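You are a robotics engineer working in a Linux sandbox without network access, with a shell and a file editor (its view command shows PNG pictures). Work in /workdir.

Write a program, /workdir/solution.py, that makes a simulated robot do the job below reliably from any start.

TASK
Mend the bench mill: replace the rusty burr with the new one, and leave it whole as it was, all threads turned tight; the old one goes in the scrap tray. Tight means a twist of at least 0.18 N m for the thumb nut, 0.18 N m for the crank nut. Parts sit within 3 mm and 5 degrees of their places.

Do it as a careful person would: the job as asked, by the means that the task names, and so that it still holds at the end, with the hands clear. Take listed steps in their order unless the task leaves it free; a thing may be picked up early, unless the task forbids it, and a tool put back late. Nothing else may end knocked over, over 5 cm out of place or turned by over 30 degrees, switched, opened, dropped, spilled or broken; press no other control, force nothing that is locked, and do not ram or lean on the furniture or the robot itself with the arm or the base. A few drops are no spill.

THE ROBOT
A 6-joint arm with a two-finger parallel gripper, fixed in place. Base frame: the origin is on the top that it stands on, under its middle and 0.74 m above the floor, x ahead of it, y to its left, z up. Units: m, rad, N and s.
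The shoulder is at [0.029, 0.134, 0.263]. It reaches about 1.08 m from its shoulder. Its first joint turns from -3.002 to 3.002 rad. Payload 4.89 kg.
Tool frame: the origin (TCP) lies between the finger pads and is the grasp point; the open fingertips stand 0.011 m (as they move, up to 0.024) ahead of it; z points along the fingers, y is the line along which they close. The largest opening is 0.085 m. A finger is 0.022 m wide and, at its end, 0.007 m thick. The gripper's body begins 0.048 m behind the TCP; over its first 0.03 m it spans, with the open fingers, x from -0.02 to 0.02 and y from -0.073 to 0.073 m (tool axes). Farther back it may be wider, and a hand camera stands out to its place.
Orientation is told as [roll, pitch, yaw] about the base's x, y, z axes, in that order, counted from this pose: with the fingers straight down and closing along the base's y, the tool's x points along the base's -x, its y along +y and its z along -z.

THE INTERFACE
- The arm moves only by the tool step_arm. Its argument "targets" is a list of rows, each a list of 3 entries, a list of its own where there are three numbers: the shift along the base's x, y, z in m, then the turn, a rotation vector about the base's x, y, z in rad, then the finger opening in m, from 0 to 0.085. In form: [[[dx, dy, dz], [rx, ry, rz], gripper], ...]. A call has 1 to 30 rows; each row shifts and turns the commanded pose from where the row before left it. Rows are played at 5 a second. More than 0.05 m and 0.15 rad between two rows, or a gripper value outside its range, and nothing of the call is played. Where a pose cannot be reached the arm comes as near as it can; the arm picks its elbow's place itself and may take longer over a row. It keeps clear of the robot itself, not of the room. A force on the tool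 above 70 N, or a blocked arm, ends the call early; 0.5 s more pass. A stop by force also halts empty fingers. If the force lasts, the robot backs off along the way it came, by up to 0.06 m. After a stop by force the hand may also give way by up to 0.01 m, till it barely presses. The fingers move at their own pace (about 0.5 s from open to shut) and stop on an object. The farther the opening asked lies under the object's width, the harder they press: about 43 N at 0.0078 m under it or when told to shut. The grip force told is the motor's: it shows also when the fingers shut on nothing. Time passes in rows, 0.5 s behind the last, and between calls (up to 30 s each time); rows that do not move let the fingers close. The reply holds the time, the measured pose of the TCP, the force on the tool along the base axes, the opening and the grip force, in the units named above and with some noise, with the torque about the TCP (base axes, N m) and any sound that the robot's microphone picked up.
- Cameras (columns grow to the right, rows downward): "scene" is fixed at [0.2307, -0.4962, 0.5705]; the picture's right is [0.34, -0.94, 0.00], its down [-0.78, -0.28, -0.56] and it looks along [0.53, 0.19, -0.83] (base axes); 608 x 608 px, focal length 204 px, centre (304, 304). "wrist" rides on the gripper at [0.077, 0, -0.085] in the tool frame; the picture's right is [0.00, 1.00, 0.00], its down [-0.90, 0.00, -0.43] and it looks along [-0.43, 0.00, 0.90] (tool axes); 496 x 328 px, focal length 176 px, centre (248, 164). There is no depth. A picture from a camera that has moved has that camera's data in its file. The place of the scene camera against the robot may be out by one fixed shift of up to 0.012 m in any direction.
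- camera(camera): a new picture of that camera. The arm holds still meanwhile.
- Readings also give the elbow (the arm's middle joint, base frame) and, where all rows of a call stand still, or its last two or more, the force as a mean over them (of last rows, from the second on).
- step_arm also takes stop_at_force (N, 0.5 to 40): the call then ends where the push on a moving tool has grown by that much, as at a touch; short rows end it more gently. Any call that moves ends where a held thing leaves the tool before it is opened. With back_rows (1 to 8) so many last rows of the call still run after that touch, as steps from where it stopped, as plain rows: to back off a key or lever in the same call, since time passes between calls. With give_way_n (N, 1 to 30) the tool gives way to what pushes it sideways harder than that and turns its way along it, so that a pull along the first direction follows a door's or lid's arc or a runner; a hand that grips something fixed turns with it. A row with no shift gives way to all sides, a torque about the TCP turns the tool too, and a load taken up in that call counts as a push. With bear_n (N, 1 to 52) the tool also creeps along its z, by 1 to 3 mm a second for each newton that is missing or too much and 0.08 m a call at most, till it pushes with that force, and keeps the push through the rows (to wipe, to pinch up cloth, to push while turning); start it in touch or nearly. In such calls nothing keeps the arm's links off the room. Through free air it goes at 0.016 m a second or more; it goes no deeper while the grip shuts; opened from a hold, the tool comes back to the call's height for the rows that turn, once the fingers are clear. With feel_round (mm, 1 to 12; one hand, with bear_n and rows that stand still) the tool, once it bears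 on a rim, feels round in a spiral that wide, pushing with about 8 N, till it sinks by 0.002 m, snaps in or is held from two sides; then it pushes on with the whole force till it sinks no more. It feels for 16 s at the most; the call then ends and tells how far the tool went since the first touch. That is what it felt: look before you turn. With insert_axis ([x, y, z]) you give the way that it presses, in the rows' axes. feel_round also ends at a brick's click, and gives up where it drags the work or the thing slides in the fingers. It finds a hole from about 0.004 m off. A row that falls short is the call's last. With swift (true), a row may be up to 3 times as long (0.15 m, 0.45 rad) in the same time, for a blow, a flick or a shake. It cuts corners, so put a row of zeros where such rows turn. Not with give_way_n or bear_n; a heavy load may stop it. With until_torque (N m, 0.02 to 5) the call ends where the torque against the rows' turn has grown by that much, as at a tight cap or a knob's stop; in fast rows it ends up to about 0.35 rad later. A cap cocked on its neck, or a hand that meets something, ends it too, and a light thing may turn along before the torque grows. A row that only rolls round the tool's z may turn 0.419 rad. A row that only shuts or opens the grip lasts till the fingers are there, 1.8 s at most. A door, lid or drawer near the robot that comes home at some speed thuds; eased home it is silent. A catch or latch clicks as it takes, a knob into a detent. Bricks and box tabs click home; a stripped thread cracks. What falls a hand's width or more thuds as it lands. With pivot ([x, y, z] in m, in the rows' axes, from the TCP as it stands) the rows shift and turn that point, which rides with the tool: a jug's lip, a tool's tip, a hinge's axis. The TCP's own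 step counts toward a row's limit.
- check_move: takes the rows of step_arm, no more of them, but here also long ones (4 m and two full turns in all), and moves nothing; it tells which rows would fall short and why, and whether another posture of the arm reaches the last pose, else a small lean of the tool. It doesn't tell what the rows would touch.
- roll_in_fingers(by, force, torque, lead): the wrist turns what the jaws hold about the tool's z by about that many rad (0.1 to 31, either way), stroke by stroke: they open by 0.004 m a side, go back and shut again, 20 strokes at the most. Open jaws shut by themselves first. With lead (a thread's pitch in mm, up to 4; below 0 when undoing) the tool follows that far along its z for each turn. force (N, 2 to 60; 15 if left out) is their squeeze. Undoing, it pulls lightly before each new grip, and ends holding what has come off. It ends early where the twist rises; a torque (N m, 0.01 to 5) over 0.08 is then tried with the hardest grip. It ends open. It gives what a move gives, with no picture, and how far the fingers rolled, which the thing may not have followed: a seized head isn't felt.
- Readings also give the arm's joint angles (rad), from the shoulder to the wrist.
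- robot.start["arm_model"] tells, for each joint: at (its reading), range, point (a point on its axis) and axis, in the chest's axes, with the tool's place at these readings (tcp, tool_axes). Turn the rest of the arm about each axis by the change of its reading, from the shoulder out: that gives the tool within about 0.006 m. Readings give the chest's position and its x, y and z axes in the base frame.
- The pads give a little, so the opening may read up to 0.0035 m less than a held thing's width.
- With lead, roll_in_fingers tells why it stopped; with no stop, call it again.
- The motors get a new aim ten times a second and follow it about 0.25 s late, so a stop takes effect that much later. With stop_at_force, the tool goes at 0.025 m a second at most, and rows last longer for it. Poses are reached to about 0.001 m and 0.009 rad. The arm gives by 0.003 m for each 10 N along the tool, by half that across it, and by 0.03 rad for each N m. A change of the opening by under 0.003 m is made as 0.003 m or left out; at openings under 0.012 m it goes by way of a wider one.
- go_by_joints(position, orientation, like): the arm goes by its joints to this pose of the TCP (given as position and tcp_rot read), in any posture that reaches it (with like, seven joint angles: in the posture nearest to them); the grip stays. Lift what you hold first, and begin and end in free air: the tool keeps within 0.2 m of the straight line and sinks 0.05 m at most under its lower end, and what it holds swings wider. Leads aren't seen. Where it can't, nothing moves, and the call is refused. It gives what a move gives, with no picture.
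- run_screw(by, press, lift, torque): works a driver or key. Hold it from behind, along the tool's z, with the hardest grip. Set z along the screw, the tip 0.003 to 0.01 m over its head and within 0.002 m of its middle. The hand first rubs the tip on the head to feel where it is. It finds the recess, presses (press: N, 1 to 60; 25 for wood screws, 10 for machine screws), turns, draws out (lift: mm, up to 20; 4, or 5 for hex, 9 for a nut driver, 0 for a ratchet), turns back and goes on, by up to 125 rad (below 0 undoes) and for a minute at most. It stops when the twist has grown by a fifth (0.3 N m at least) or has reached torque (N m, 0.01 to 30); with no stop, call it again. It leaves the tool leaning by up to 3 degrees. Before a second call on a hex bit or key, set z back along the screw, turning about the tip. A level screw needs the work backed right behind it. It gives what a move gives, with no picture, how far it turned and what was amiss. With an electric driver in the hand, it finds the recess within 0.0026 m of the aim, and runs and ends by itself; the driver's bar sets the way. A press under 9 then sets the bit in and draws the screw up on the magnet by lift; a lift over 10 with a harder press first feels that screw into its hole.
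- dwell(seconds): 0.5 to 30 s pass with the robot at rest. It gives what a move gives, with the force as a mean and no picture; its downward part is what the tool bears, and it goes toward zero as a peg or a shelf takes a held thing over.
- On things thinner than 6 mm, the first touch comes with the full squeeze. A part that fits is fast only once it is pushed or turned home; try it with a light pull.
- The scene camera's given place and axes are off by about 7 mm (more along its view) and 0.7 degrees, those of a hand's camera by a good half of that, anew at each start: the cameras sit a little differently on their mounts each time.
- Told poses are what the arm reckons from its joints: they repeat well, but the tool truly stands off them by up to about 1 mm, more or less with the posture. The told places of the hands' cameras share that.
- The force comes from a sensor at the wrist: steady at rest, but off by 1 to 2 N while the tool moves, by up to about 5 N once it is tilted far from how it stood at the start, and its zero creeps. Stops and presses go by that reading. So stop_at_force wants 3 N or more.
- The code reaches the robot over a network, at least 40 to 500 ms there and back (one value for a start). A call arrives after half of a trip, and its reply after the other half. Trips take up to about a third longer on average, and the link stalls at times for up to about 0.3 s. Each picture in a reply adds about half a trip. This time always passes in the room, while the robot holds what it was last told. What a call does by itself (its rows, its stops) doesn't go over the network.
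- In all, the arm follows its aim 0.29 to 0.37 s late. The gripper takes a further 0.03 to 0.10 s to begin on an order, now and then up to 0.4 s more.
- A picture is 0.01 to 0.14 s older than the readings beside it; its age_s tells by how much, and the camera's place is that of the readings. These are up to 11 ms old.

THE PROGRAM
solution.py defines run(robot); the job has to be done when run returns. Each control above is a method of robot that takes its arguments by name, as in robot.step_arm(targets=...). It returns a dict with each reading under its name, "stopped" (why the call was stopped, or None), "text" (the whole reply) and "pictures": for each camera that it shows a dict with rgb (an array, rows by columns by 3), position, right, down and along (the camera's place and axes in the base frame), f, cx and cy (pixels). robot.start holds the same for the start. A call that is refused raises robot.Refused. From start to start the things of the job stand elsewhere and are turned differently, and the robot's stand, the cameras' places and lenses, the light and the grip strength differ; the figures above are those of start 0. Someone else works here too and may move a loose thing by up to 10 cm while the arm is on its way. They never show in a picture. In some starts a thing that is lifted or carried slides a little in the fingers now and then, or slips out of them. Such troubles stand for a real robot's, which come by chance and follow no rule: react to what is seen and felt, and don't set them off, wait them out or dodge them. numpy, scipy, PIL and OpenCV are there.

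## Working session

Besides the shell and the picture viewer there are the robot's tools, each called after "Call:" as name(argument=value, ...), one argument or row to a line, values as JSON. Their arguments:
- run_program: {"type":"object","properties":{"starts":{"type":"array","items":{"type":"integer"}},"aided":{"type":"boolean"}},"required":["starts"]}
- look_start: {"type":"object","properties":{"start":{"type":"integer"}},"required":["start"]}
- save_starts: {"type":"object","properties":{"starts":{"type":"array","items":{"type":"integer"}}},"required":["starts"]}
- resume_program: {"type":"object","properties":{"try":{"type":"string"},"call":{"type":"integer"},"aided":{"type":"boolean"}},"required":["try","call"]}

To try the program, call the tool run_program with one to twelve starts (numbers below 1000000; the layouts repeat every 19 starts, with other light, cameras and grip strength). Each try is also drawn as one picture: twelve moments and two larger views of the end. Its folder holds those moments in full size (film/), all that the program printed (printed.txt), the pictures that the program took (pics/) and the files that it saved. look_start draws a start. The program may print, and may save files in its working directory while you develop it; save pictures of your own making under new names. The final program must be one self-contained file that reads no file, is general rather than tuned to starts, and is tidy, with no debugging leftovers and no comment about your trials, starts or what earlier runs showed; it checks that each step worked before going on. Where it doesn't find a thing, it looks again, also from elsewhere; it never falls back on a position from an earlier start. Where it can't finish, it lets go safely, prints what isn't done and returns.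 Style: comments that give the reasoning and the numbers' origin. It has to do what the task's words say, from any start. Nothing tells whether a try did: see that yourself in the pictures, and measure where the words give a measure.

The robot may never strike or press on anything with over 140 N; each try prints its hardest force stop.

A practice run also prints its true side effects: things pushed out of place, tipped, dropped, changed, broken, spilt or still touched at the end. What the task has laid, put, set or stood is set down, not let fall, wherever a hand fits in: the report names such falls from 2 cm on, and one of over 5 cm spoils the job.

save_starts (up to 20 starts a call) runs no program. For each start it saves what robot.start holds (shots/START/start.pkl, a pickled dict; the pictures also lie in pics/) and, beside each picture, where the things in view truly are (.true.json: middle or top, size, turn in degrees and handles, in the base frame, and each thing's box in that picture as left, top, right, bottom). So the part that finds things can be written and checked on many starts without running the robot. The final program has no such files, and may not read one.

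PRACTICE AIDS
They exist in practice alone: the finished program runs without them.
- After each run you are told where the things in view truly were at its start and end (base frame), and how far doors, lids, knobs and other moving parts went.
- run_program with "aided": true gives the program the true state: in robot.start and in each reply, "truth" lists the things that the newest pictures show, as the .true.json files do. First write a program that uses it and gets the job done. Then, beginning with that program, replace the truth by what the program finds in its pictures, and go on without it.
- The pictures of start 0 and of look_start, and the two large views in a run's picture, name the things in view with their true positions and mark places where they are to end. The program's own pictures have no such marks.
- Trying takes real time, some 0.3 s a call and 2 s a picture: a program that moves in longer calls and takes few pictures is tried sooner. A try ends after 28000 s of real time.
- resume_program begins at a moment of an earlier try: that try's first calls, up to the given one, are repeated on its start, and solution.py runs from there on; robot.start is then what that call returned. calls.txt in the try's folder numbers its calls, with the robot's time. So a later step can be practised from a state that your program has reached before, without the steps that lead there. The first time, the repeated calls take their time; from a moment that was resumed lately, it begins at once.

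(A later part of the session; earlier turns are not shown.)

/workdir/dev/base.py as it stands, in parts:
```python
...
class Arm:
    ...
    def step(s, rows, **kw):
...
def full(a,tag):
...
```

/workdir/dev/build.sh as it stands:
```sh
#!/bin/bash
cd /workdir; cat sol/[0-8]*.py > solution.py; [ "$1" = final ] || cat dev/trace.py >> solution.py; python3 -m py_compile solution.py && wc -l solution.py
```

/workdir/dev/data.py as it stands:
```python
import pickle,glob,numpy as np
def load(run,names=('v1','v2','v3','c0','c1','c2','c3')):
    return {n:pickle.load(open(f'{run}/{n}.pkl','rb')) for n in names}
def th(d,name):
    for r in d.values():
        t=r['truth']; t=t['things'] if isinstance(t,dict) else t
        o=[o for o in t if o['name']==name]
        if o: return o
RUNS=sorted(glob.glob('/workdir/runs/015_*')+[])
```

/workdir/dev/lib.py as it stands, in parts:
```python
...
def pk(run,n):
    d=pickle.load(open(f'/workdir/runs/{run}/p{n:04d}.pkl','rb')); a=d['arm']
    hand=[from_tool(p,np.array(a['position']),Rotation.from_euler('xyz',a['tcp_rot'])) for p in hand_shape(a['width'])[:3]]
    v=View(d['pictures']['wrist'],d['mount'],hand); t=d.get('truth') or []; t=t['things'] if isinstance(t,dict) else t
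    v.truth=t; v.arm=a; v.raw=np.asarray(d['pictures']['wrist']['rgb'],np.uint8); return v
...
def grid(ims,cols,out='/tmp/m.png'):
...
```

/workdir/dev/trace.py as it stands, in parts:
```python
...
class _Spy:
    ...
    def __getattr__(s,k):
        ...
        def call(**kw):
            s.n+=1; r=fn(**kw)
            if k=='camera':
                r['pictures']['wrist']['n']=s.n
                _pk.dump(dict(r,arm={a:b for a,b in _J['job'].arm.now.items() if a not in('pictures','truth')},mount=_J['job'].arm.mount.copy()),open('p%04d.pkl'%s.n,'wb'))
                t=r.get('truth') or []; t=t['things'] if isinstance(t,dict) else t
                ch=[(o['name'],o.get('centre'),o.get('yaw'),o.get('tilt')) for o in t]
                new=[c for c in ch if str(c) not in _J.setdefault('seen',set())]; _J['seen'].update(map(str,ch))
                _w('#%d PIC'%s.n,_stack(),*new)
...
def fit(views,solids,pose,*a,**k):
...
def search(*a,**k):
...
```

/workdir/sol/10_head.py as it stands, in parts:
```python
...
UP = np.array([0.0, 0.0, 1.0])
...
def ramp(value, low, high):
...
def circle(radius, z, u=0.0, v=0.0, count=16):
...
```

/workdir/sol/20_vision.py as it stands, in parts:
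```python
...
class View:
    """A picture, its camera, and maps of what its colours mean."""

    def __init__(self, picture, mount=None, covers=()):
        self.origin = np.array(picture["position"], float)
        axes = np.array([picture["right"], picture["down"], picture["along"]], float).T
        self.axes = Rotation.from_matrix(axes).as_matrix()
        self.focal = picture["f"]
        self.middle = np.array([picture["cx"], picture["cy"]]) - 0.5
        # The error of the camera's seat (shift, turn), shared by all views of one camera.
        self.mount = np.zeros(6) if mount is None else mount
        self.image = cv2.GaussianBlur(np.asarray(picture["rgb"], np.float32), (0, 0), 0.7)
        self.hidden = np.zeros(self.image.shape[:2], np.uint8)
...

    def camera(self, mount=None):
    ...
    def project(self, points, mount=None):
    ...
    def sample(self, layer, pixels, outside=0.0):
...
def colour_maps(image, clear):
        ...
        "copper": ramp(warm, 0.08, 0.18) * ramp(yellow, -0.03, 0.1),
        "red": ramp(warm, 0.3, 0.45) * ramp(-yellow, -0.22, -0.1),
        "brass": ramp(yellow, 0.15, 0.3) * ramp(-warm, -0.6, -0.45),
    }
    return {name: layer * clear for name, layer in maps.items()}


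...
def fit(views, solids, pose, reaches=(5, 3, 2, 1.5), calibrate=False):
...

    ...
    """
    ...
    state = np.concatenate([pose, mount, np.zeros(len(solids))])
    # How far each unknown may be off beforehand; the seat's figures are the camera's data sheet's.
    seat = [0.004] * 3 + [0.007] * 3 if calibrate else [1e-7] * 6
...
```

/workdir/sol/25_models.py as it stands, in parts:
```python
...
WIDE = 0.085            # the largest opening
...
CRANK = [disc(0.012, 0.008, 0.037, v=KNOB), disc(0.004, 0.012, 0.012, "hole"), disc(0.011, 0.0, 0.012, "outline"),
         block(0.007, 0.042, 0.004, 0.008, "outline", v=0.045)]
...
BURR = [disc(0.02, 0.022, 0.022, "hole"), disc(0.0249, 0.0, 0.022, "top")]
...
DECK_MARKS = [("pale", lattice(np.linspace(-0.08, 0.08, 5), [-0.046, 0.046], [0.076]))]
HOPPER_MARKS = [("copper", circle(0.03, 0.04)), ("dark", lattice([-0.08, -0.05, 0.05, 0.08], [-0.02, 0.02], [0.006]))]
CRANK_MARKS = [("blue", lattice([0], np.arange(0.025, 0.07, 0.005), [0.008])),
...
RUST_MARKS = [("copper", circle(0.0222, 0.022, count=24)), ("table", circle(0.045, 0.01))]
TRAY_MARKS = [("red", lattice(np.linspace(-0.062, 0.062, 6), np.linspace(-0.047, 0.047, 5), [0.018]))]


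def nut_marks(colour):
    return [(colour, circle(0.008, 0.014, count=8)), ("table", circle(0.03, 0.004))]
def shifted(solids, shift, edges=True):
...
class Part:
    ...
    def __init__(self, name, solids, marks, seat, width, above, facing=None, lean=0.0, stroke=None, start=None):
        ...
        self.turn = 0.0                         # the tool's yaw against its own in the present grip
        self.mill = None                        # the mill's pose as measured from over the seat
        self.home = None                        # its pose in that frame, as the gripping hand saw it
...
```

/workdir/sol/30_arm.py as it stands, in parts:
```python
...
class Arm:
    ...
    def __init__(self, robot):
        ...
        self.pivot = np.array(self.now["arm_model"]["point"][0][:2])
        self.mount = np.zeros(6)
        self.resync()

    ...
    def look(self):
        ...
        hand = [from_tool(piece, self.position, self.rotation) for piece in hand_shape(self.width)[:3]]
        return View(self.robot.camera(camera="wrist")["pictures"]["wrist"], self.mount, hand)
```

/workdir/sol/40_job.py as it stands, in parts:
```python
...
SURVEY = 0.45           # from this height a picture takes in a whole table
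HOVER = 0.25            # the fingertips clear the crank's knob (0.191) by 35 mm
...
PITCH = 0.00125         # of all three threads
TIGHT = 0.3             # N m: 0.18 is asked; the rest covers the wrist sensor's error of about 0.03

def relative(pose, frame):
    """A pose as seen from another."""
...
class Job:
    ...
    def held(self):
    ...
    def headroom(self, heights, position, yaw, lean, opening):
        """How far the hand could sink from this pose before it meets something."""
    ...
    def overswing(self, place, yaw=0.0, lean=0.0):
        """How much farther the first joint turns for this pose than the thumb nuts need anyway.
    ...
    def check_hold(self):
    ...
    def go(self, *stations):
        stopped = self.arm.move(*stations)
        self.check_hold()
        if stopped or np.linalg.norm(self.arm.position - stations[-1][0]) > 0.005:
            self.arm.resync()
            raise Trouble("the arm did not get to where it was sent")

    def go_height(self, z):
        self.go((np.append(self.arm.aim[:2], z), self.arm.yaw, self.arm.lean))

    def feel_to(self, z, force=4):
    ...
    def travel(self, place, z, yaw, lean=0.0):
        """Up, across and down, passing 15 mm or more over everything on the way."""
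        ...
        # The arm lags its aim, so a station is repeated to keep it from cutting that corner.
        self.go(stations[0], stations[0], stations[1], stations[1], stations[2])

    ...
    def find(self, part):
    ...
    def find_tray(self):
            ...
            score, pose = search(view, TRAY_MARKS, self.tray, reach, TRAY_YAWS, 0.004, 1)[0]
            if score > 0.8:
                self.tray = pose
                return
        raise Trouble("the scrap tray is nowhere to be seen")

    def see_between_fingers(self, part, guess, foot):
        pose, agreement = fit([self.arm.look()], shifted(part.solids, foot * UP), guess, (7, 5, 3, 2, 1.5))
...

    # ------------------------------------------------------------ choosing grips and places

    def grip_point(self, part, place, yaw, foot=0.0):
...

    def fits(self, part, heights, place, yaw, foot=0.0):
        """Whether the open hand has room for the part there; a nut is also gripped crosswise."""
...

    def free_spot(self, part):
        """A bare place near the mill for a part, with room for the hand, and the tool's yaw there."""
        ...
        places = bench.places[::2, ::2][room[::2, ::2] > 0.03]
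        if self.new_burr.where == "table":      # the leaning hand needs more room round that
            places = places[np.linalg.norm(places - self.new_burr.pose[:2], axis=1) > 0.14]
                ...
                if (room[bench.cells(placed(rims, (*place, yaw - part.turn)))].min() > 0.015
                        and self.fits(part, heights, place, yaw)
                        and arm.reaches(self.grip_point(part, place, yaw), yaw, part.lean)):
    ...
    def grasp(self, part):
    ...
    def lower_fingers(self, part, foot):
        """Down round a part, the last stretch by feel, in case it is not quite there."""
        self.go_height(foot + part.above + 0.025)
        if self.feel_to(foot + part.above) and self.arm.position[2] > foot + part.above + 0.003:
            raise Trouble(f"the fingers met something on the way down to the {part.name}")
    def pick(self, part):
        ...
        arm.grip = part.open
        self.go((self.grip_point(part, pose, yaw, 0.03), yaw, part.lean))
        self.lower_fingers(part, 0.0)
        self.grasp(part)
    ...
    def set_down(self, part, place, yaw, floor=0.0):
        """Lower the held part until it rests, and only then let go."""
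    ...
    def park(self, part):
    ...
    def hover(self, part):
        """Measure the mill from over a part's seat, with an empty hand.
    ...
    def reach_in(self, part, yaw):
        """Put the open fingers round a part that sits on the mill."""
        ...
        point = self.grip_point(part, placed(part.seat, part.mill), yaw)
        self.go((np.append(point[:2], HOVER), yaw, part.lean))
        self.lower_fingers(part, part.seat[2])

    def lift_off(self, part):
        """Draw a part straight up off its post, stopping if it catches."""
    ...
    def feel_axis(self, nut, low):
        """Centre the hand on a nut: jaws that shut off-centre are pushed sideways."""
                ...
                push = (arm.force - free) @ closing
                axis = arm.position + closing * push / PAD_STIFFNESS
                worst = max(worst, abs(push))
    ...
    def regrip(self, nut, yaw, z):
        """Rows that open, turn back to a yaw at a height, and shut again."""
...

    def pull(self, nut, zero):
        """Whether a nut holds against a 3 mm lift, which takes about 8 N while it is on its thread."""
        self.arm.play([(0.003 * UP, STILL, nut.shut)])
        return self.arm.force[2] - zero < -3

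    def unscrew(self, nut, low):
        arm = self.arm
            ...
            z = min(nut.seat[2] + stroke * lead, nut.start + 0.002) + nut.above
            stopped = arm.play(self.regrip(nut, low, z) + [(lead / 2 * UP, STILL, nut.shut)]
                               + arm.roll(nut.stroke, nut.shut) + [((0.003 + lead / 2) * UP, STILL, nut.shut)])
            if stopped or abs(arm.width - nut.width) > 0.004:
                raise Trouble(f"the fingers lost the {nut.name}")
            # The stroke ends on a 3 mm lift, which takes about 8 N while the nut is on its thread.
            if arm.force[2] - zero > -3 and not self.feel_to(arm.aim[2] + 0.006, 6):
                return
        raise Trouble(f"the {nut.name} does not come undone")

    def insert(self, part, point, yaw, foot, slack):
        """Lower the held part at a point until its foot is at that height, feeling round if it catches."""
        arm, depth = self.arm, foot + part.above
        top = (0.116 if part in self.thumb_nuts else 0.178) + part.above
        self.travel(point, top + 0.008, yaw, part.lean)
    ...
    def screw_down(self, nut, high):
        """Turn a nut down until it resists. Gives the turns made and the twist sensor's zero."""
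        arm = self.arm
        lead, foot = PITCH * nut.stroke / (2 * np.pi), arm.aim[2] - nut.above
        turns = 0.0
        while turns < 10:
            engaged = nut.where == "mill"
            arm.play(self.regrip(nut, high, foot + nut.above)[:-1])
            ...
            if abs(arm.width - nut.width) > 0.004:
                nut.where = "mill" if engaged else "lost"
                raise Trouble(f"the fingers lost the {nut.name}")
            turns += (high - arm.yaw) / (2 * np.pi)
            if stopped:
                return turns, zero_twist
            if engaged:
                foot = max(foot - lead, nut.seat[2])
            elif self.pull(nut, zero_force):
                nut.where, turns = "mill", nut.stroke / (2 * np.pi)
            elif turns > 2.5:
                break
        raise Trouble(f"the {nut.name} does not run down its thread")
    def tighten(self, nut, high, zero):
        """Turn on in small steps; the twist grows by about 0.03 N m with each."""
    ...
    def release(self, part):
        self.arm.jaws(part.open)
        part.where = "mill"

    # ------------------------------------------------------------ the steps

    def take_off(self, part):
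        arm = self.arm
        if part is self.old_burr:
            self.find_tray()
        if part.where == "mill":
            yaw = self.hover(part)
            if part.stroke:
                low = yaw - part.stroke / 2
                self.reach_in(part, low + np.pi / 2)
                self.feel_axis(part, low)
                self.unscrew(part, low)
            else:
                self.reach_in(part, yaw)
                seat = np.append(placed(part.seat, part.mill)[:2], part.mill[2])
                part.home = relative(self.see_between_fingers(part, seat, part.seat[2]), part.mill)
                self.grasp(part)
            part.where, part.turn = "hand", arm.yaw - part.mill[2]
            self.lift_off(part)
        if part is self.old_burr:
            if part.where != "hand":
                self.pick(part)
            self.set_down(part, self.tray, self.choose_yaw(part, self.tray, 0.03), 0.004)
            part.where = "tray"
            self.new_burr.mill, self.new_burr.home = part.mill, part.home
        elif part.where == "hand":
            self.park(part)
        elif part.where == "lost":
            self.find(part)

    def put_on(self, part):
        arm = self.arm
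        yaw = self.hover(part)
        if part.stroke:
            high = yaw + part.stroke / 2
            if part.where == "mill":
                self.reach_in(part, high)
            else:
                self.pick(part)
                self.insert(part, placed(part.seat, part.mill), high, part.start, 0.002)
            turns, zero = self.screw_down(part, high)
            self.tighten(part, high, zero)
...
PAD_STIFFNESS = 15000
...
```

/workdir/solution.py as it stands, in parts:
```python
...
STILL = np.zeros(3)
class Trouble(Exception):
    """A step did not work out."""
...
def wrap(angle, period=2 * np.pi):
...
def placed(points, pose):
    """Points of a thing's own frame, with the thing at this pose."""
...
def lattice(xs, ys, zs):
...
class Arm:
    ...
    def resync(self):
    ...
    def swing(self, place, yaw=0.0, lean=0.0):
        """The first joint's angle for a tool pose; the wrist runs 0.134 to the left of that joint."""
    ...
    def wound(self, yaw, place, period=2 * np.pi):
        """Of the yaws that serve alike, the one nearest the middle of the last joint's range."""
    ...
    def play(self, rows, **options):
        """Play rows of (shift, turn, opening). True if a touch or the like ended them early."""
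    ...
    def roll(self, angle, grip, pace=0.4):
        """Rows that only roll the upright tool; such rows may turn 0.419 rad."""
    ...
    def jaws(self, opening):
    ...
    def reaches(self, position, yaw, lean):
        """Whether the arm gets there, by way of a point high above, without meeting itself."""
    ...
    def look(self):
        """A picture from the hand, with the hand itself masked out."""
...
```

View /tmp/m.png

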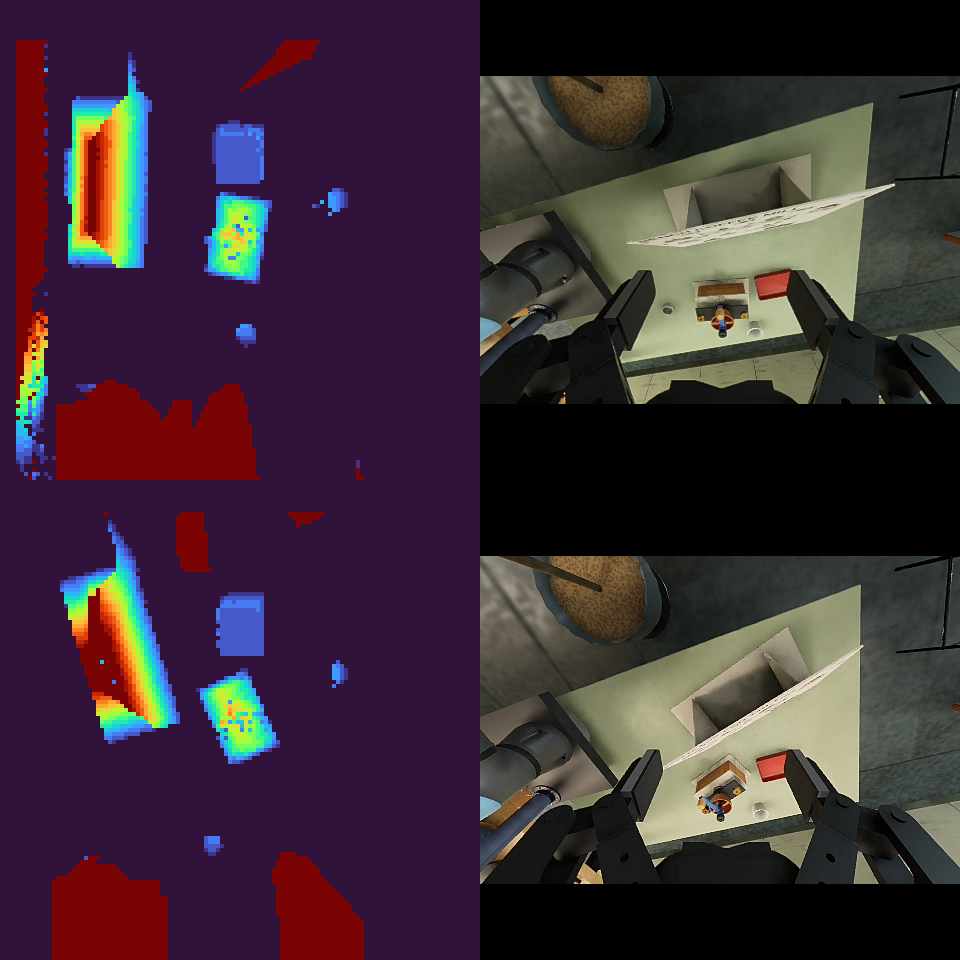

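```bash
cd /workdir && python3 - <<'E'
def sub(p,*pairs):
    s=open(p).read()
    for a,b in pairs:
        assert s.count(a)==1,(p,a,s.count(a)); s=s.replace(a,b)
    open(p,'w').write(s)
sub('sol/20_vision.py',
('''    def __init__(self, picture, mount=None, covers=()):
        self.origin = np.array(picture["position"], float)
        axes = np.array([picture["right"], picture["down"], picture["along"]], float).T
        self.axes = Rotation.from_matrix(axes).as_matrix()
''','''    def __init__(self, picture, origin, axes, mount, covers):
        self.origin, self.axes = origin, axes
'''),
('''        # The error of the camera's seat (shift, turn), shared by all views of one camera.
        self.mount = np.zeros(6) if mount is None else mount
''','''        self.mount = mount      # the error of the camera's seat (shift, turn), shared by all views
'''),
("the seat's figures are the camera's data sheet's.","the seat's figures are those stated for the camera."),
('''        "red": ramp(warm, 0.3, 0.45) * ramp(-yellow, -0.22, -0.1),
''','''        "red": ramp(warm, 0.3, 0.45) * ramp(-yellow, -0.22, -0.1),
        "rust": ramp(warm, 0.08, 0.18) * ramp(yellow, 0.1, 0.22),
'''))
sub('sol/30_arm.py',
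('''        self.mount = np.zeros(6)
''','''        # The camera is rigid on the hand. Placing it by the TCP's reading keeps sight and touch in one frame.
        picture = self.now["pictures"]["wrist"]
        axes = Rotation.from_matrix(np.array([picture["right"], picture["down"], picture["along"]]).T)
        self.eye = self.rotation.inv().apply(picture["position"] - self.position), self.rotation.inv() * axes
        self.mount = np.zeros(6)
'''),
('''        return View(self.robot.camera(camera="wrist")["pictures"]["wrist"], self.mount, hand)
''','''        return View(self.robot.camera(camera="wrist")["pictures"]["wrist"], self.position + self.rotation.apply(self.eye[0]),
                    (self.rotation * self.eye[1]).as_matrix(), self.mount, hand)
'''))
sub('dev/lib.py',
('''    v=View(d['pictures']['wrist'],d['mount'],hand); t=''','''    R=Rotation.from_euler('xyz',a['tcp_rot'])
    if 'eye' not in d:
        p0=pickle.load(open(f'/workdir/runs/{run}/p0002.pkl','rb')); q=p0['pictures']['wrist']; R0=Rotation.from_euler('xyz',p0['arm']['tcp_rot'])
        d['eye']=(R0.inv().apply(np.array(q['position'])-p0['arm']['position']),(R0.inv()*Rotation.from_matrix(np.array([q['right'],q['down'],q['along']]).T)).as_rotvec())
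    v=View(d['pictures']['wrist'],a['position']+R.apply(d['eye'][0]),(R*Rotation.from_rotvec(d['eye'][1])).as_matrix(),d['mount'],hand); t='''))
sub('dev/trace.py',("mount=_J['job'].arm.mount.copy())","mount=_J['job'].arm.mount.copy(),eye=(_J['job'].arm.eye[0],_J['job'].arm.eye[1].as_rotvec()))"))
E
cat > /tmp/d.py <<'E'
exec(open('/workdir/dev/lib.py').read())
ims=[]
for r,n,c in (('017_start20',186,(.701,-.324)),('017_start20',416,(.701,-.324)),('017_start24',307,(.702,-.383)),('017_start24',183,(.702,-.383))):
    v=pk(r,n); t=[o for o in v.truth if o['name']=='rusty burr']; print(t and t[0]['centre'])
    c=v.project(np.array([*c,.01]))
    for L in (v.raw[...,::-1],v.maps['red'],v.maps['rust'],v.maps['copper']):
        L=L if L.ndim==3 else np.dstack([(L*255).astype(np.uint8)]*3)
        ims.append(cv2.resize(cv2.getRectSubPix(np.ascontiguousarray(L),(120,100),tuple(map(float,c))),None,fx=2,fy=2))
    M=[("rust", circle(0.0222, 0.026, count=24)), ("red", circle(0.04, 0.008))]
    f=search(v,M,np.array([.7,-.35]),.15,[0],.002); print([(round(float(s),2),p*1e3) for s,p in f], fit([v],shifted(BURR,.004*UP),f[0][1],(4,3,2,1.5)))
grid(ims,4)
E
python3 /tmp/d.py
```

```text
[0.701, -0.324, 0.015]
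[(0.0, array([ 550., -500.,    0.])), (0.0, array([ 550., -478.,    0.])), (0.0, array([ 550., -456.,    0.]))] (array([ 0.55, -0.5 ,  0.  ]), 0.0)
[0.701, -0.324, 0.015]
[(0.95, array([ 698., -324.,    0.])), (0.51, array([ 736., -336.,    0.])), (0.5, array([ 714., -358.,    0.]))] (array([ 0.7 , -0.32,  0.  ]), 0.449438202247191)
[0.701, -0.382, 0.015]
[(0.96, array([ 700., -382.,    0.])), (0.5, array([ 672., -408.,    0.])), (0.5, array([ 724., -408.,    0.]))] (array([ 0.7 , -0.38,  0.  ]), 0.9550561797752809)
[0.701, -0.382, 0.015]
[(0.24, array([ 744., -352.,    0.])), (0.2, array([ 750., -310.,    0.])), (0.16, array([ 744., -374.,    0.]))] (array([ 0.75, -0.35,  0.  ]), 0.26666666666666666)
```

View /tmp/m.png

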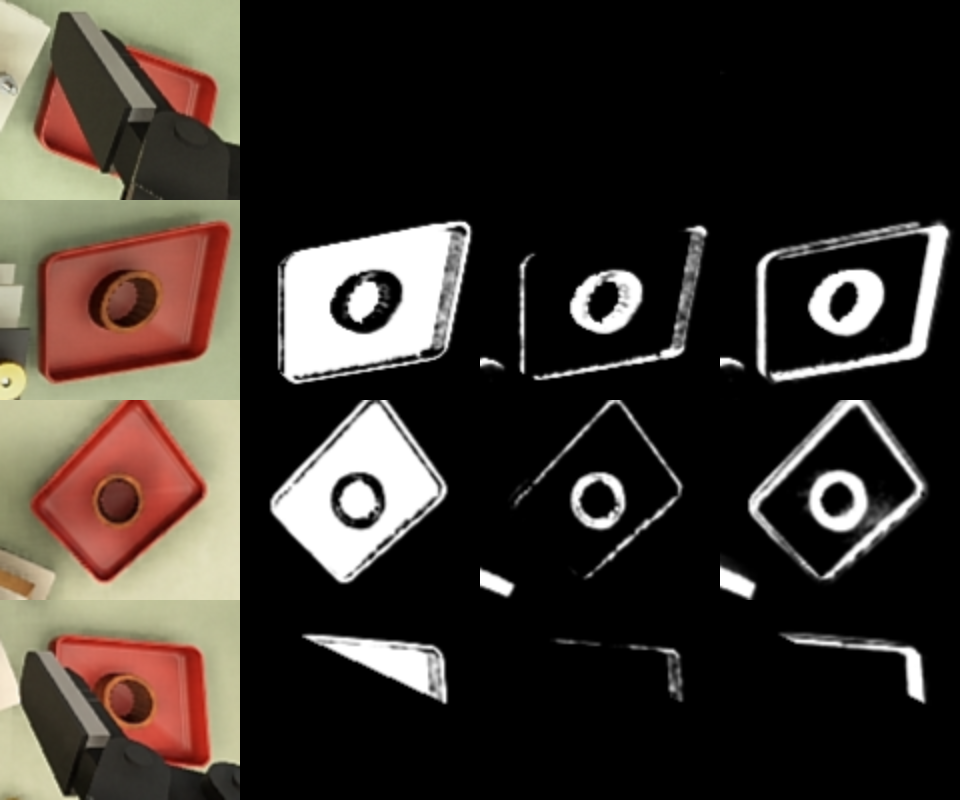

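```bash
cd /workdir && cat > dev/ed.py <<'E'
def sub(p,*pairs):
    s=open(p).read()
    for a,b in pairs:
        assert s.count(a)==1,(p,a,s.count(a)); s=s.replace(a,b)
    open(p,'w').write(s)
def between(p,a,b,new):
    s=open(p).read(); i=s.index(a); j=s.index(b,i) if b else len(s); open(p,'w').write(s[:i]+new+s[j:])
E
python3 - <<'E'
exec(open('dev/ed.py').read())
sub('sol/20_vision.py',('''        "rust": ramp(warm, 0.08, 0.18) * ramp(yellow, 0.1, 0.22),
''',''))
sub('sol/25_models.py',
('''HOPPER_MARKS =''','''BARE_MARKS = [("table", np.vstack([lattice([-0.13, 0.13], [-0.04, 0, 0.04], [0]),
                                   lattice([-0.07, 0, 0.07], [-0.09, 0.09], [0])]))]
HOPPER_MARKS ='''),
('''np.linspace(-0.047, 0.047, 5), [0.018]))]
''','''np.linspace(-0.047, 0.047, 5), [0.018]))]
TRAY_FLOOR = lattice(np.linspace(-0.05, 0.05, 35), np.linspace(-0.035, 0.035, 25), [0.012])
TRAY_YAWS = np.radians(np.arange(0, 180, 10))
'''),
('''        self.mill = None  ''','''        self.turns = 0.0                        # a nut: how far it has been run down its thread
        self.mill = None  '''))
J='sol/40_job.py'
sub(J,
('''TIGHT = 0.3 ''','''PADS = 15000            # N/m: how far the pads and the wrist give beyond what the TCP's reading shows
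TIGHT = 0.3 '''),
('push / PAD_STIFFNESS','push / PADS'),
('self.go(stations[0], stations[0], stations[1], stations[1], stations[2])','self.go(*[station for station in stations for _ in range(2)])'),
('''            if score > 0.8:
                self.tray = pose
                return
''','''            if score > 0.75:
                self.tray = pose
                return view
'''),
('''        if self.new_burr.where == "table":      # the leaning''','''        if self.new_burr.where == "table":      # the leaning'''),
)
between(J,'    def see_between_fingers','    # ------------------------------------------------------------ choosing','''    def scrap_in_tray(self):
        """The rusty ring covers an eighth of the tray's floor or more, however it lies."""
        view = self.find_tray()
        return view.sample(view.maps["copper"], view.project(placed(TRAY_FLOOR, self.tray))[None]).mean() > 0.06

    def see_between_fingers(self, part, guess, foot):
        """A part's pose as the gripping hand sees it. This close up, the fit needs several first guesses."""
        view, solids = self.arm.look(), shifted(part.solids, foot * UP)
        nudges = np.vstack([np.zeros(3), circle(0.003, 0, count=6)])
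        pose, agreement = max((fit([view], solids, guess + nudge, (7, 5, 3, 2, 1.5)) for nudge in nudges),
                              key=lambda found: found[1])
        if agreement < 0.45 or np.linalg.norm(pose[:2] - guess[:2]) > 0.007:
            raise Trouble(f"the {part.name} is not between the fingers as it should be")
        if part.facing is None:
            pose[2] = guess[2]
        return pose

''')
between(J,'    def fits(self','    def free_spot','''    def clearance(self, part, heights, place, yaw, foot=0.0):
        """The open hand's headroom at a part there; a nut is also gripped crosswise."""
        point = self.grip_point(part, place, yaw, foot)
        return min(self.headroom(heights, point, turned, part.lean, part.open)
                   for turned in ([yaw, yaw + np.pi / 4, yaw + np.pi / 2] if part.stroke else [yaw]))

    def choose_yaw(self, part, pose, foot=0.0, mill=True):
        """The tool's yaw for a grip: clear of other things, and with the least swing of the shoulder.

        The map errs on the high side, so as a last resort the hand may go by feel into what it shows as filled.
        """
        arm = self.arm
        if part.facing is None:
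            yaws = arm.swing(pose) + np.radians(np.arange(-150, 61 if part.stroke else 151, 10))
        else:
            yaws = [arm.wound(pose[2] + part.facing + half, pose) for half in (0, np.pi)]
        costs = np.full(len(yaws), np.inf)
        for margin in (0.03, 0.02, 0.01, 0.0):
            heights = self.heights(margin, mill, but=part)
            overlap = -np.minimum([self.clearance(part, heights, pose, yaw, foot) + 0.002 for yaw in yaws], 0)
            costs = np.minimum(costs, np.where(overlap < 0.04, 50 * overlap - 5 * margin, np.inf))
        costs += [self.overswing(pose, yaw, part.lean) + 0.02 * abs(yaw - arm.yaw) for yaw in yaws]
        for cost, yaw in sorted(zip(costs, yaws)):
            if cost < np.inf and arm.reaches(self.grip_point(part, pose, yaw, foot), yaw, part.lean):
                return yaw
        raise Trouble(f"the hand has no room at the {part.name}")

''')
sub(J,('and self.fits(part, heights, place, yaw)','and self.clearance(part, heights, place, yaw) > -0.008'),
('''        """Down round a part, the last stretch by feel, in case it is not quite there."""
        self.go_height(foot + part.above + 0.025)
''','''        """Down round a part by feel, in case it has been moved since it was seen."""
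'''),
('''        self.go((self.grip_point(part, pose, yaw, 0.03), yaw, part.lean))
''','''        self.go((self.grip_point(part, pose, yaw, 0.05), yaw, part.lean))
'''),
('''        self.go((np.append(point[:2], HOVER), yaw, part.lean))
''','''        self.go((np.append(point[:2], HOVER), yaw, part.lean))
        self.go_height(min(part.seat[2] + part.above + 0.04, HOVER))
'''),
('''    def pull(self, nut, zero):
        """Whether a nut holds against a 3 mm lift, which takes about 8 N while it is on its thread."""
        self.arm.play([(0.003 * UP, STILL, nut.shut)])
        return self.arm.force[2] - zero < -3

''','''    def on_thread(self, nut, zero):
        """Whether a gripped nut holds against a 3 mm lift, which then takes 5 to 8 N."""
        self.arm.play([(0.003 * UP, STILL, nut.shut)])
        return self.arm.force[2] - zero < -3

'''),
('''            stopped = arm.play(self.regrip(nut, low, z) + [(lead / 2 * UP, STILL, nut.shut)]
                               + arm.roll(nut.stroke, nut.shut) + [((0.003 + lead / 2) * UP, STILL, nut.shut)])
            if stopped or abs(arm.width - nut.width) > 0.004:
                raise Trouble(f"the fingers lost the {nut.name}")
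            # The stroke ends on a 3 mm lift, which takes about 8 N while the nut is on its thread.
            if arm.force[2] - zero > -3 and not self.feel_to(arm.aim[2] + 0.006, 6):
                return
''','''            stopped = arm.play(self.regrip(nut, low, z) + [(lead / 2 * UP, STILL, nut.shut)]
                               + arm.roll(nut.stroke, nut.shut) + [(lead / 2 * UP, STILL, nut.shut)])
            if stopped or abs(arm.width - nut.width) > 0.004:
                raise Trouble(f"the fingers lost the {nut.name}")
            if not self.on_thread(nut, zero) and not self.feel_to(arm.aim[2] + 0.006, 6):
                return
'''),
('''        """Turn a nut down until it resists. Gives the turns made and the twist sensor's zero."""''',
 '''        """Turn a nut down until it resists. Gives the twist sensor's zero."""'''),
('''        turns = 0.0
        while turns < 10:
''','''        while nut.turns < 10:
'''),
('''                nut.where = "mill" if engaged else "lost"
                raise Trouble(f"the fingers lost the {nut.name}")
            turns += (high - arm.yaw) / (2 * np.pi)
            if stopped:
                return turns, zero_twist
''','''                self.check_hold()
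                raise Trouble(f"the fingers lost the {nut.name}")
            nut.turns += (high - arm.yaw) / (2 * np.pi)
            if stopped:
                nut.where = "mill"
                return zero_twist
'''),
('''            elif self.pull(nut, zero_force):
                nut.where, turns = "mill", nut.stroke / (2 * np.pi)
            elif turns > 2.5:
''','''            elif self.on_thread(nut, zero_force):
                nut.where, nut.turns = "mill", nut.stroke / (2 * np.pi)
            elif nut.turns > 2.5:
'''))
between(J,'    def take_off(self',None,'''    def take_off(self, part):
        """Get a part off the mill and onto the table; the rusty burr stays in the hand."""
        arm = self.arm
        if part.where == "mill":
            yaw = self.hover(part)
            if part.stroke:
                low = yaw - part.stroke / 2
                self.reach_in(part, low + np.pi / 2)
                self.feel_axis(part, low)
                self.unscrew(part, low)
            else:
                self.reach_in(part, yaw)
                if part is not self.crank:      # that sags on the spindle once its nut is off
                    seat = np.append(placed(part.seat, part.mill)[:2], part.mill[2])
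                    part.home = relative(self.see_between_fingers(part, seat, part.seat[2]), part.mill)
                self.grasp(part)
            part.where, part.turn = "hand", arm.yaw - part.mill[2]
            self.lift_off(part)
        if part.where == "lost":
            self.find(part)
        elif part.where == "hand" and part is not self.old_burr:
            self.park(part)

    def scrap(self, burr):
        if self.scrap_in_tray():
            burr.where = "tray"
            return
        if burr.where == "tray":
            burr.where = "lost"
        self.take_off(burr)
        if burr.where != "hand":
            self.pick(burr)
        self.set_down(burr, self.tray, self.choose_yaw(burr, self.tray, 0.03), 0.004)
        burr.where = "tray"
        if not self.scrap_in_tray():
            raise Trouble("the rusty burr is not in the tray")

    def put_on(self, part):
        arm = self.arm
        yaw = self.hover(part)
        self.pick(part)
        goal = np.append(placed(part.home[:2], part.mill), part.mill[2] + part.home[2])
        if part.facing is not None:
            yaw = arm.wound(goal[2] + part.turn, goal)
        self.travel(self.grip_point(part, goal, yaw), 0.19 + part.above, yaw, part.lean)
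        seen = self.see_between_fingers(part, goal, arm.position[2] - part.above)
        point = arm.position[:2] + goal[:2] - seen[:2]
        yaw += wrap(arm.rotation.as_euler("xyz")[2] - arm.yaw) + wrap(goal[2] - seen[2])
        self.insert(part, point, yaw, part.seat[2])
        self.release(part)

    def screw_on(self, nut):
        arm = self.arm
        high = self.hover(nut) + nut.stroke / 2
        axis = placed(nut.seat, nut.mill)[:2]
        if nut.where == "mill":
            self.reach_in(nut, high)
        else:
            self.pick(nut)
            self.travel(axis, nut.start + nut.above + 0.014, high)
            seen = self.see_between_fingers(nut, np.append(axis, 0), arm.position[2] - nut.above)
            if np.linalg.norm(seen[:2] - arm.position[:2]) > 0.002:
                raise Trouble(f"the {nut.name} has slid off the hand's axis")
            self.insert(nut, axis, high, nut.start)
            if np.linalg.norm(arm.position[:2] - axis) > 0.0012:
                self.feel_axis(nut, high - np.pi / 2)
            nut.turns = 0.0
        self.tighten(nut, high, self.screw_down(nut, high))
        self.release(nut)
        # From the thread's start to the seat is over five turns; a nut that is tight much sooner has jammed.
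        if nut.turns < 4:
            self.take_off(nut)
            raise Trouble(f"the {nut.name} jammed on its thread")

    def crank_error(self):
        """How far the crank stands turned from where it was, seen along its arm."""
        self.hover(self.crank)
        guess = self.crank.mill
        view, solids = self.arm.look(), shifted(CRANK, self.crank.seat)
        pose, _ = max((fit([view], solids, guess + [0, 0, turn], (4, 3, 2, 1.5)) for turn in np.radians([0, -5, 5, -10, 10])),
                      key=lambda found: found[1])
        return wrap(pose[2] - guess[2])

    def fit_crank(self):
        """Tightening drags the crank along, so it is set ahead by that much; 5 degrees are allowed."""
        self.crank.home = np.append(self.crank_nut.seat[:2], np.radians(1.5))
        for attempt in range(3):
            if attempt:
                self.persist(self.take_off, self.crank_nut)
                self.persist(self.take_off, self.crank)
            self.persist(self.put_on, self.crank)
            self.persist(self.screw_on, self.crank_nut)
            error = self.persist(self.crank_error)
            if abs(error) < np.radians(3.5):
                return
            self.crank.home[2] -= error / 2
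        raise Trouble("the crank does not stay in its old direction")

    def recover(self):
        """Get the hand up and empty, whatever state a step left it in."""
        arm, part = self.arm, self.held()
        arm.resync()
        if not part:
            arm.jaws(min(arm.width + 0.014, WIDE))
        self.feel_to(arm.aim[2] + 0.03, 15)
        self.go_height(max(arm.aim[2], HOVER))
        if part:
            self.park(part)

    def persist(self, step, *parts):
        """Try a step up to five times. Each try starts from what is seen then."""
        for attempt in range(5):
            try:
                if attempt:
                    self.recover()
                return step(*parts)
            except (Trouble, self.arm.robot.Refused) as trouble:
                print(f"Trouble: {trouble}.")
        raise Trouble("five tries at a step failed")

    def mend(self):
        self.persist(self.survey)
        for part in self.stack:
            self.persist(self.take_off, part)
        self.persist(self.scrap, self.old_burr)
        self.new_burr.mill, self.new_burr.home = self.old_burr.mill, self.old_burr.home
        self.persist(self.put_on, self.new_burr)
        self.persist(self.put_on, self.hopper)
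        for nut in self.thumb_nuts[::-1]:
            self.persist(self.screw_on, nut)
        self.fit_crank()
        self.persist(self.scrap, self.old_burr)     # a last look that it is still there

    def withdraw(self):
        """Leave the hand empty and high up, with the shoulder swung back from the table."""
        if self.held():
            self.recover()
        self.travel(self.arm.pivot + [0.52, 0], SURVEY, 0.0)

    def undone(self):
        wanted = [(part, "tray" if part is self.old_burr else "mill") for part in self.parts]
        return ", ".join(f"{part.name}: {part.where}, not {place}" for part, place in wanted if part.where != place)


def run(robot):
    job = Job(robot)
    try:
        job.mend()
        print("The mill has its new burr and is whole again; the rusty burr is in the tray.")
    except Trouble as trouble:
        print(f"The job is not done: {trouble}. {job.undone()}")
    try:
        job.persist(job.withdraw)
    except Trouble:
        print("The hand could not be taken clear.")
''')
sub(J,('def insert(self, part, point, yaw, foot, slack):','def insert(self, part, point, yaw, foot):'),
('arm, depth = self.arm, foot + part.above\n','arm, depth, slack = self.arm, foot + part.above, 0.002\n'),
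('''        self.arm.jaws(part.open)
        part.where = "mill"
''','''        self.arm.jaws(part.open)
        part.where = "mill"
        self.go_height(HOVER)
'''))
E
cat dev/build.sh; dev/build.sh; python3 -c "import ast;ast.parse(open('solution.py').read())"; python3 -m pyflakes solution.py 2>&1 | head
```

```text
#!/bin/bash
cd /workdir; cat sol/[0-8]*.py > solution.py; [ "$1" = final ] || cat dev/trace.py >> solution.py; python3 -m py_compile solution.py && wc -l solution.py
1207 solution.py
python3.13: No module named pyflakes
```

Call:
run_program(
  starts=[41,46,47,53],
  aided=true,
)

```text
start 41: the program crashed; ended at 589 s after 227 calls; force stops 0; side effects: burr ring is still touched; picture: runs/018_start41/film.png
truly, at the start (base frame, m): bench mill middle [0.543, -0.387, 0.089], turned -12.0 degrees; grinding cone middle [0.543, -0.387, 0.086], turned -12.0 degrees; burr middle [0.568, -0.227, 0.011], turned 78.0 degrees; copper hopper middle [0.543, -0.387, 0.123], turned -12.0 degrees; mill crank middle [0.552, -0.345, 0.173], turned 78.0 degrees; thumb nut middle [0.473, -0.372, 0.112], turned -12.0 degrees; thumb nut middle [0.614, -0.402, 0.112], turned -12.0 degrees; crank nut middle [0.543, -0.387, 0.174], turned -12.0 degrees; rusty burr middle [0.543, -0.387, 0.087], turned -12.0 degrees; burr scrap top [0.752, -0.33, 0.004], turned 0.0 degrees
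truly, at the end (base frame, m): bench mill middle [0.543, -0.387, 0.089], turned -12.0 degrees; grinding cone middle [0.543, -0.387, 0.086], turned -12.0 degrees; burr middle [0.568, -0.228, 0.011], turned 78.0 degrees; copper hopper middle [0.343, -0.186, 0.025], turned -87.0 degrees; mill crank middle [0.742, -0.433, 0.019], turned 20.0 degrees; thumb nut middle [0.763, -0.507, 0.008], turned 65.0 degrees; thumb nut middle [0.704, -0.527, 0.008], turned 1.0 degrees; crank nut middle [0.423, -0.246, 0.008], turned 159.0 degrees; rusty burr middle [0.543, -0.387, 0.087], turned -12.0 degrees; burr scrap top [0.752, -0.33, 0.004], turned 0.0 degrees; leaflet middle [0.637, -0.046, 0.133], turned 11.0 degrees; scrap tray middle [0.752, -0.33, 0.013], turned 0.0 degrees; white grounds cup middle [0.637, -0.545, 0.019], turned -14.0 degrees
Traceback (most recent call last):
  File "solution.py", line 1207, in run
    _run(_Spy(robot)); print('sim end', _J['job'].arm.now['time_s'])
    ~~~~^^^^^^^^^^^^^
  File "solution.py", line 1150, in run
    job.mend()
    ~~~~~~~~^^
  File "solution.py", line 1129, in mend
    self.persist(self.put_on, self.new_burr)
    ~~~~~~~~~~~~^^^^^^^^^^^^^^^^^^^^^^^^^^^^
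  File "solution.py", line 1200, in _p
    return _persist(s,step,*parts)
  File "solution.py", line 1118, in persist
    return step(*parts)
  File "solution.py", line 1044, in put_on
    goal = np.append(placed(part.home[:2], part.mill), part.mill[2] + part.home[2])
                            ~~~~~~~~~^^^^
TypeError: 'NoneType' object is not subscriptable

start 46: the program crashed; ended at 674 s after 245 calls; force stops 0; side effects: burr ring is still touched; picture: runs/018_start46/film.png
truly, at the start (base frame, m): bench mill middle [0.426, -0.368, 0.089], turned 45.0 degrees; grinding cone middle [0.426, -0.367, 0.086], turned 45.0 degrees; burr middle [0.228, -0.217, 0.011], turned 166.0 degrees; copper hopper middle [0.426, -0.367, 0.123], turned 45.0 degrees; mill crank middle [0.396, -0.338, 0.172], turned 135.0 degrees; thumb nut middle [0.375, -0.419, 0.112], turned 45.0 degrees; thumb nut middle [0.477, -0.316, 0.112], turned 45.0 degrees; crank nut middle [0.426, -0.368, 0.174], turned 45.0 degrees; burr scrap top [0.652, -0.33, 0.004], turned 0.0 degrees; leaflet middle [0.444, 0.002, 0.133], turned 3.0 degrees
truly, at the end (base frame, m): bench mill middle [0.426, -0.367, 0.089], turned 45.0 degrees; grinding cone middle [0.426, -0.367, 0.086], turned 45.0 degrees; burr middle [0.205, -0.301, 0.011], turned 166.0 degrees; copper hopper middle [0.626, -0.507, 0.025], turned 97.0 degrees; thumb nut middle [0.506, -0.207, 0.008], turned 95.0 degrees; thumb nut middle [0.466, -0.528, 0.008], turned -143.0 degrees; crank nut middle [0.526, -0.468, 0.008], turned -130.0 degrees; rusty burr middle [0.426, -0.367, 0.087], turned 45.0 degrees; burr scrap top [0.652, -0.33, 0.004], turned 0.0 degrees; leaflet middle [0.485, -0.011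, 0.133], turned 4.0 degrees; white grounds cup middle [0.537, -0.545, 0.019], turned -14.0 degrees; scrap tray middle [0.652, -0.33, 0.013], turned 0.0 degrees
Trouble: the fingers did not find the new burr.
Traceback (most recent call last):
  File "solution.py", line 1207, in run
    _run(_Spy(robot)); print('sim end', _J['job'].arm.now['time_s'])
    ~~~~^^^^^^^^^^^^^
  File "solution.py", line 1150, in run
    job.mend()
    ~~~~~~~~^^
  File "solution.py", line 1129, in mend
    self.persist(self.put_on, self.new_burr)
    ~~~~~~~~~~~~^^^^^^^^^^^^^^^^^^^^^^^^^^^^
  File "solution.py", line 1200, in _p
    return _persist(s,step,*parts)
  File "solution.py", line 1118, in persist
    return step(*parts)
  File "solution.py", line 1044, in put_on
    goal = np.append(placed(part.home[:2], part.mill), part.mill[2] + part.home[2])
                            ~~~~~~~~~^^^^
TypeError: 'NoneType' object is not subscriptable

start 47: the program crashed; ended at 539 s after 227 calls; force stops 0; side effects: burr ring is still touched; picture: runs/018_start47/film.png
truly, at the start (base frame, m): bench mill middle [0.352, -0.348, 0.089], turned -15.0 degrees; grinding cone middle [0.352, -0.348, 0.086], turned -15.0 degrees; burr middle [0.523, -0.284, 0.011], turned 46.0 degrees; copper hopper middle [0.352, -0.348, 0.123], turned -15.0 degrees; mill crank middle [0.363, -0.307, 0.172], turned 75.0 degrees; thumb nut middle [0.283, -0.329, 0.112], turned -15.0 degrees; thumb nut middle [0.421, -0.367, 0.112], turned -15.0 degrees; crank nut middle [0.352, -0.348, 0.174], turned -15.0 degrees; rusty burr middle [0.352, -0.348, 0.087], turned -15.0 degrees; burr scrap top [0.652, -0.33, 0.004], turned 0.0 degrees; leaflet middle [0.651, -0.015, 0.133], turned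 5.0 degrees
truly, at the end (base frame, m): bench mill middle [0.352, -0.348, 0.089], turned -16.0 degrees; grinding cone middle [0.352, -0.348, 0.086], turned -16.0 degrees; burr middle [0.524, -0.283, 0.011], turned 45.0 degrees; copper hopper middle [0.572, -0.469, 0.025], turned -24.0 degrees; mill crank middle [0.37, -0.17, 0.019], turned 65.0 degrees; thumb nut middle [0.291, -0.188, 0.008], turned -44.0 degrees; thumb nut middle [0.412, -0.509, 0.008], turned 40.0 degrees; crank nut middle [0.332, -0.489, 0.008], turned 136.0 degrees; rusty burr middle [0.352, -0.348, 0.087], turned -16.0 degrees; burr scrap top [0.652, -0.33, 0.004], turned 0.0 degrees; scrap tray middle [0.652, -0.33, 0.013], turned 0.0 degrees; white grounds cup middle [0.537, -0.545, 0.019], turned -14.0 degrees; leaflet middle [0.651, -0.015, 0.133], turned 5.0 degrees
Traceback (most recent call last):
  File "solution.py", line 1207, in run
    _run(_Spy(robot)); print('sim end', _J['job'].arm.now['time_s'])
    ~~~~^^^^^^^^^^^^^
  File "solution.py", line 1150, in run
    job.mend()
    ~~~~~~~~^^
  File "solution.py", line 1129, in mend
    self.persist(self.put_on, self.new_burr)
    ~~~~~~~~~~~~^^^^^^^^^^^^^^^^^^^^^^^^^^^^
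  File "solution.py", line 1200, in _p
    return _persist(s,step,*parts)
  File "solution.py", line 1118, in persist
    return step(*parts)
  File "solution.py", line 1044, in put_on
    goal = np.append(placed(part.home[:2], part.mill), part.mill[2] + part.home[2])
                            ~~~~~~~~~^^^^
TypeError: 'NoneType' object is not subscriptable

start 53: the program crashed; ended at 556 s after 229 calls; force stops 1, the hardest at 84 N; side effects: burr ring is still touched; picture: runs/018_start53/film.png
truly, at the start (base frame, m): bench mill middle [0.321, -0.345, 0.089], turned 22.0 degrees; grinding cone middle [0.321, -0.345, 0.086], turned 22.0 degrees; burr middle [0.102, -0.339, 0.011], turned 72.0 degrees; copper hopper middle [0.321, -0.345, 0.123], turned 22.0 degrees; mill crank middle [0.305, -0.306, 0.173], turned 112.0 degrees; thumb nut middle [0.255, -0.373, 0.112], turned 22.0 degrees; thumb nut middle [0.388, -0.318, 0.112], turned 22.0 degrees; crank nut middle [0.321, -0.345, 0.174], turned 22.0 degrees; rusty burr middle [0.321, -0.345, 0.087], turned 22.0 degrees; burr scrap top [0.602, -0.33, 0.004], turned 0.0 degrees
truly, at the end (base frame, m): bench mill middle [0.321, -0.344, 0.089], turned 22.0 degrees; grinding cone middle [0.321, -0.344, 0.086], turned 22.0 degrees; burr middle [0.102, -0.339, 0.011], turned 72.0 degrees; copper hopper middle [0.603, -0.485, 0.025], turned 158.0 degrees; mill crank middle [0.248, -0.185, 0.019], turned 107.0 degrees; thumb nut middle [0.46, -0.425, 0.008], turned 48.0 degrees; thumb nut middle [0.321, -0.505, 0.008], turned 29.0 degrees; crank nut middle [0.401, -0.465, 0.008], turned -141.0 degrees; rusty burr middle [0.321, -0.344, 0.087], turned 22.0 degrees; burr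 scrap top [0.602, -0.33, 0.004], turned 0.0 degrees; white grounds cup middle [0.487, -0.545, 0.019], turned -14.0 degrees
Traceback (most recent call last):
  File "solution.py", line 1207, in run
    _run(_Spy(robot)); print('sim end', _J['job'].arm.now['time_s'])
    ~~~~^^^^^^^^^^^^^
  File "solution.py", line 1150, in run
    job.mend()
    ~~~~~~~~^^
  File "solution.py", line 1129, in mend
    self.persist(self.put_on, self.new_burr)
    ~~~~~~~~~~~~^^^^^^^^^^^^^^^^^^^^^^^^^^^^
  File "solution.py", line 1200, in _p
    return _persist(s,step,*parts)
  File "solution.py", line 1118, in persist
    return step(*parts)
  File "solution.py", line 1044, in put_on
    goal = np.append(placed(part.home[:2], part.mill), part.mill[2] + part.home[2])
                            ~~~~~~~~~^^^^
TypeError: 'NoneType' object is not subscriptable
```

```bash
cd /workdir && grep -n "STOP\|stopped" runs/018_start53/trace.txt | grep -v "as much as was asked" | cut -c1-330; grep -n -A3 "== scrap" runs/018_start*/trace.txt | grep PIC | cut -c1-60; grep -o "^#[0-9]* PIC\|('leaflet', [^)]*)" runs/018_start46/trace.txt | grep -B1 leaflet | tr '\n' ' '; grep -n "^==\|^!!" runs/018_start46/trace.txt | tr '\n' ' '
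cat > /tmp/d.py <<'E'
exec(open('/workdir/dev/lib.py').read())
import re
ims=[]
for r,c in (('018_start41',(.752,-.33)),('018_start46',(.652,-.33)),('018_start47',(.652,-.33)),('018_start53',(.602,-.33))):
    n=int(re.search(r'== scrap.*\n.*\n#(\d+) PIC',open(f'/workdir/runs/{r}/trace.txt').read())[1])
    v=pk(r,n); px=v.project(np.array([*c,.01])); s,p=search(v,TRAY_MARKS,np.array(c),.16,TRAY_YAWS,.004,1)[0]
    P=v.project(placed(TRAY_FLOOR,p))[None]; lg=np.log(v.image+4)
    print(r,s,p,v.sample(v.maps['copper'],P).mean(),v.sample(v.maps['red'],P).mean())
    for L in (v.raw[...,::-1],v.maps['red'],v.maps['copper']):
        L=L if L.ndim==3 else np.dstack([(L*255).astype(np.uint8)]*3)
        ims.append(cv2.resize(cv2.getRectSubPix(np.ascontiguousarray(L),(120,100),tuple(map(float,px))),None,fx=1.5,fy=1.5))
grid(ims,6)
E
python3 /tmp/d.py
```

```text
92:#64 157.0 feel_to<feel_to [ 260.9 -225.8   25.9] [-0.002, 0.0, -1.304] F [1.3, -1.7, 1.4] Mz 0.01 w 0.0218 j1 -1.302 stop_at_force stopped in row 14: the force on the tool passed its limit at 84 N (the readings are from a  
runs/018_start41/trace.txt-251-#218 PIC look_at<lookouts ('c
runs/018_start46/trace.txt-259-#220 PIC look_at<lookouts ('c
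runs/018_start47/trace.txt-257-#218 PIC look_at<lookouts ('c
runs/018_start53/trace.txt-259-#220 PIC look_at<lookouts ('c
#2 PIC ('leaflet', [0.444, 0.002, 0.133], 3.0, 0) -- #6 PIC ('leaflet', [0.456, -0.002, 0.133], 3.0, 0) -- #10 PIC ('leaflet', [0.467, -0.006, 0.133], 4.0, 0) -- #55 PIC ('leaflet', [0.477, -0.009, 0.133], 4.0, 0) -- #137 PIC ('leaflet', [0.485, -0.01, 0.133], 4.0, 0) -- #242 PIC ('leaflet', [0.485, -0.011, 0.133], 4.0, 0) 1:== survey 43:== take_off crank nut 81:== take_off crank 95:== take_off thumb nut 165:== take_off thumb nut 235:== take_off hopper 257:== scrap rusty burr 261:== put_on new burr 272:!! TROUBLE the fingers did not find the new burr 018_start41 0.9622057 [ 0.75 -0.33  2.97] 0.11006163 0.9978644
018_start46 0.9095866 [ 0.65 -0.33  0.17] 0.119283676 1.0
018_start47 0.9573946 [ 0.65 -0.33  0.  ] 0.090847634 1.0
018_start53 0.97409797 [ 0.6  -0.33  0.  ] 0.18772589 1.0
```

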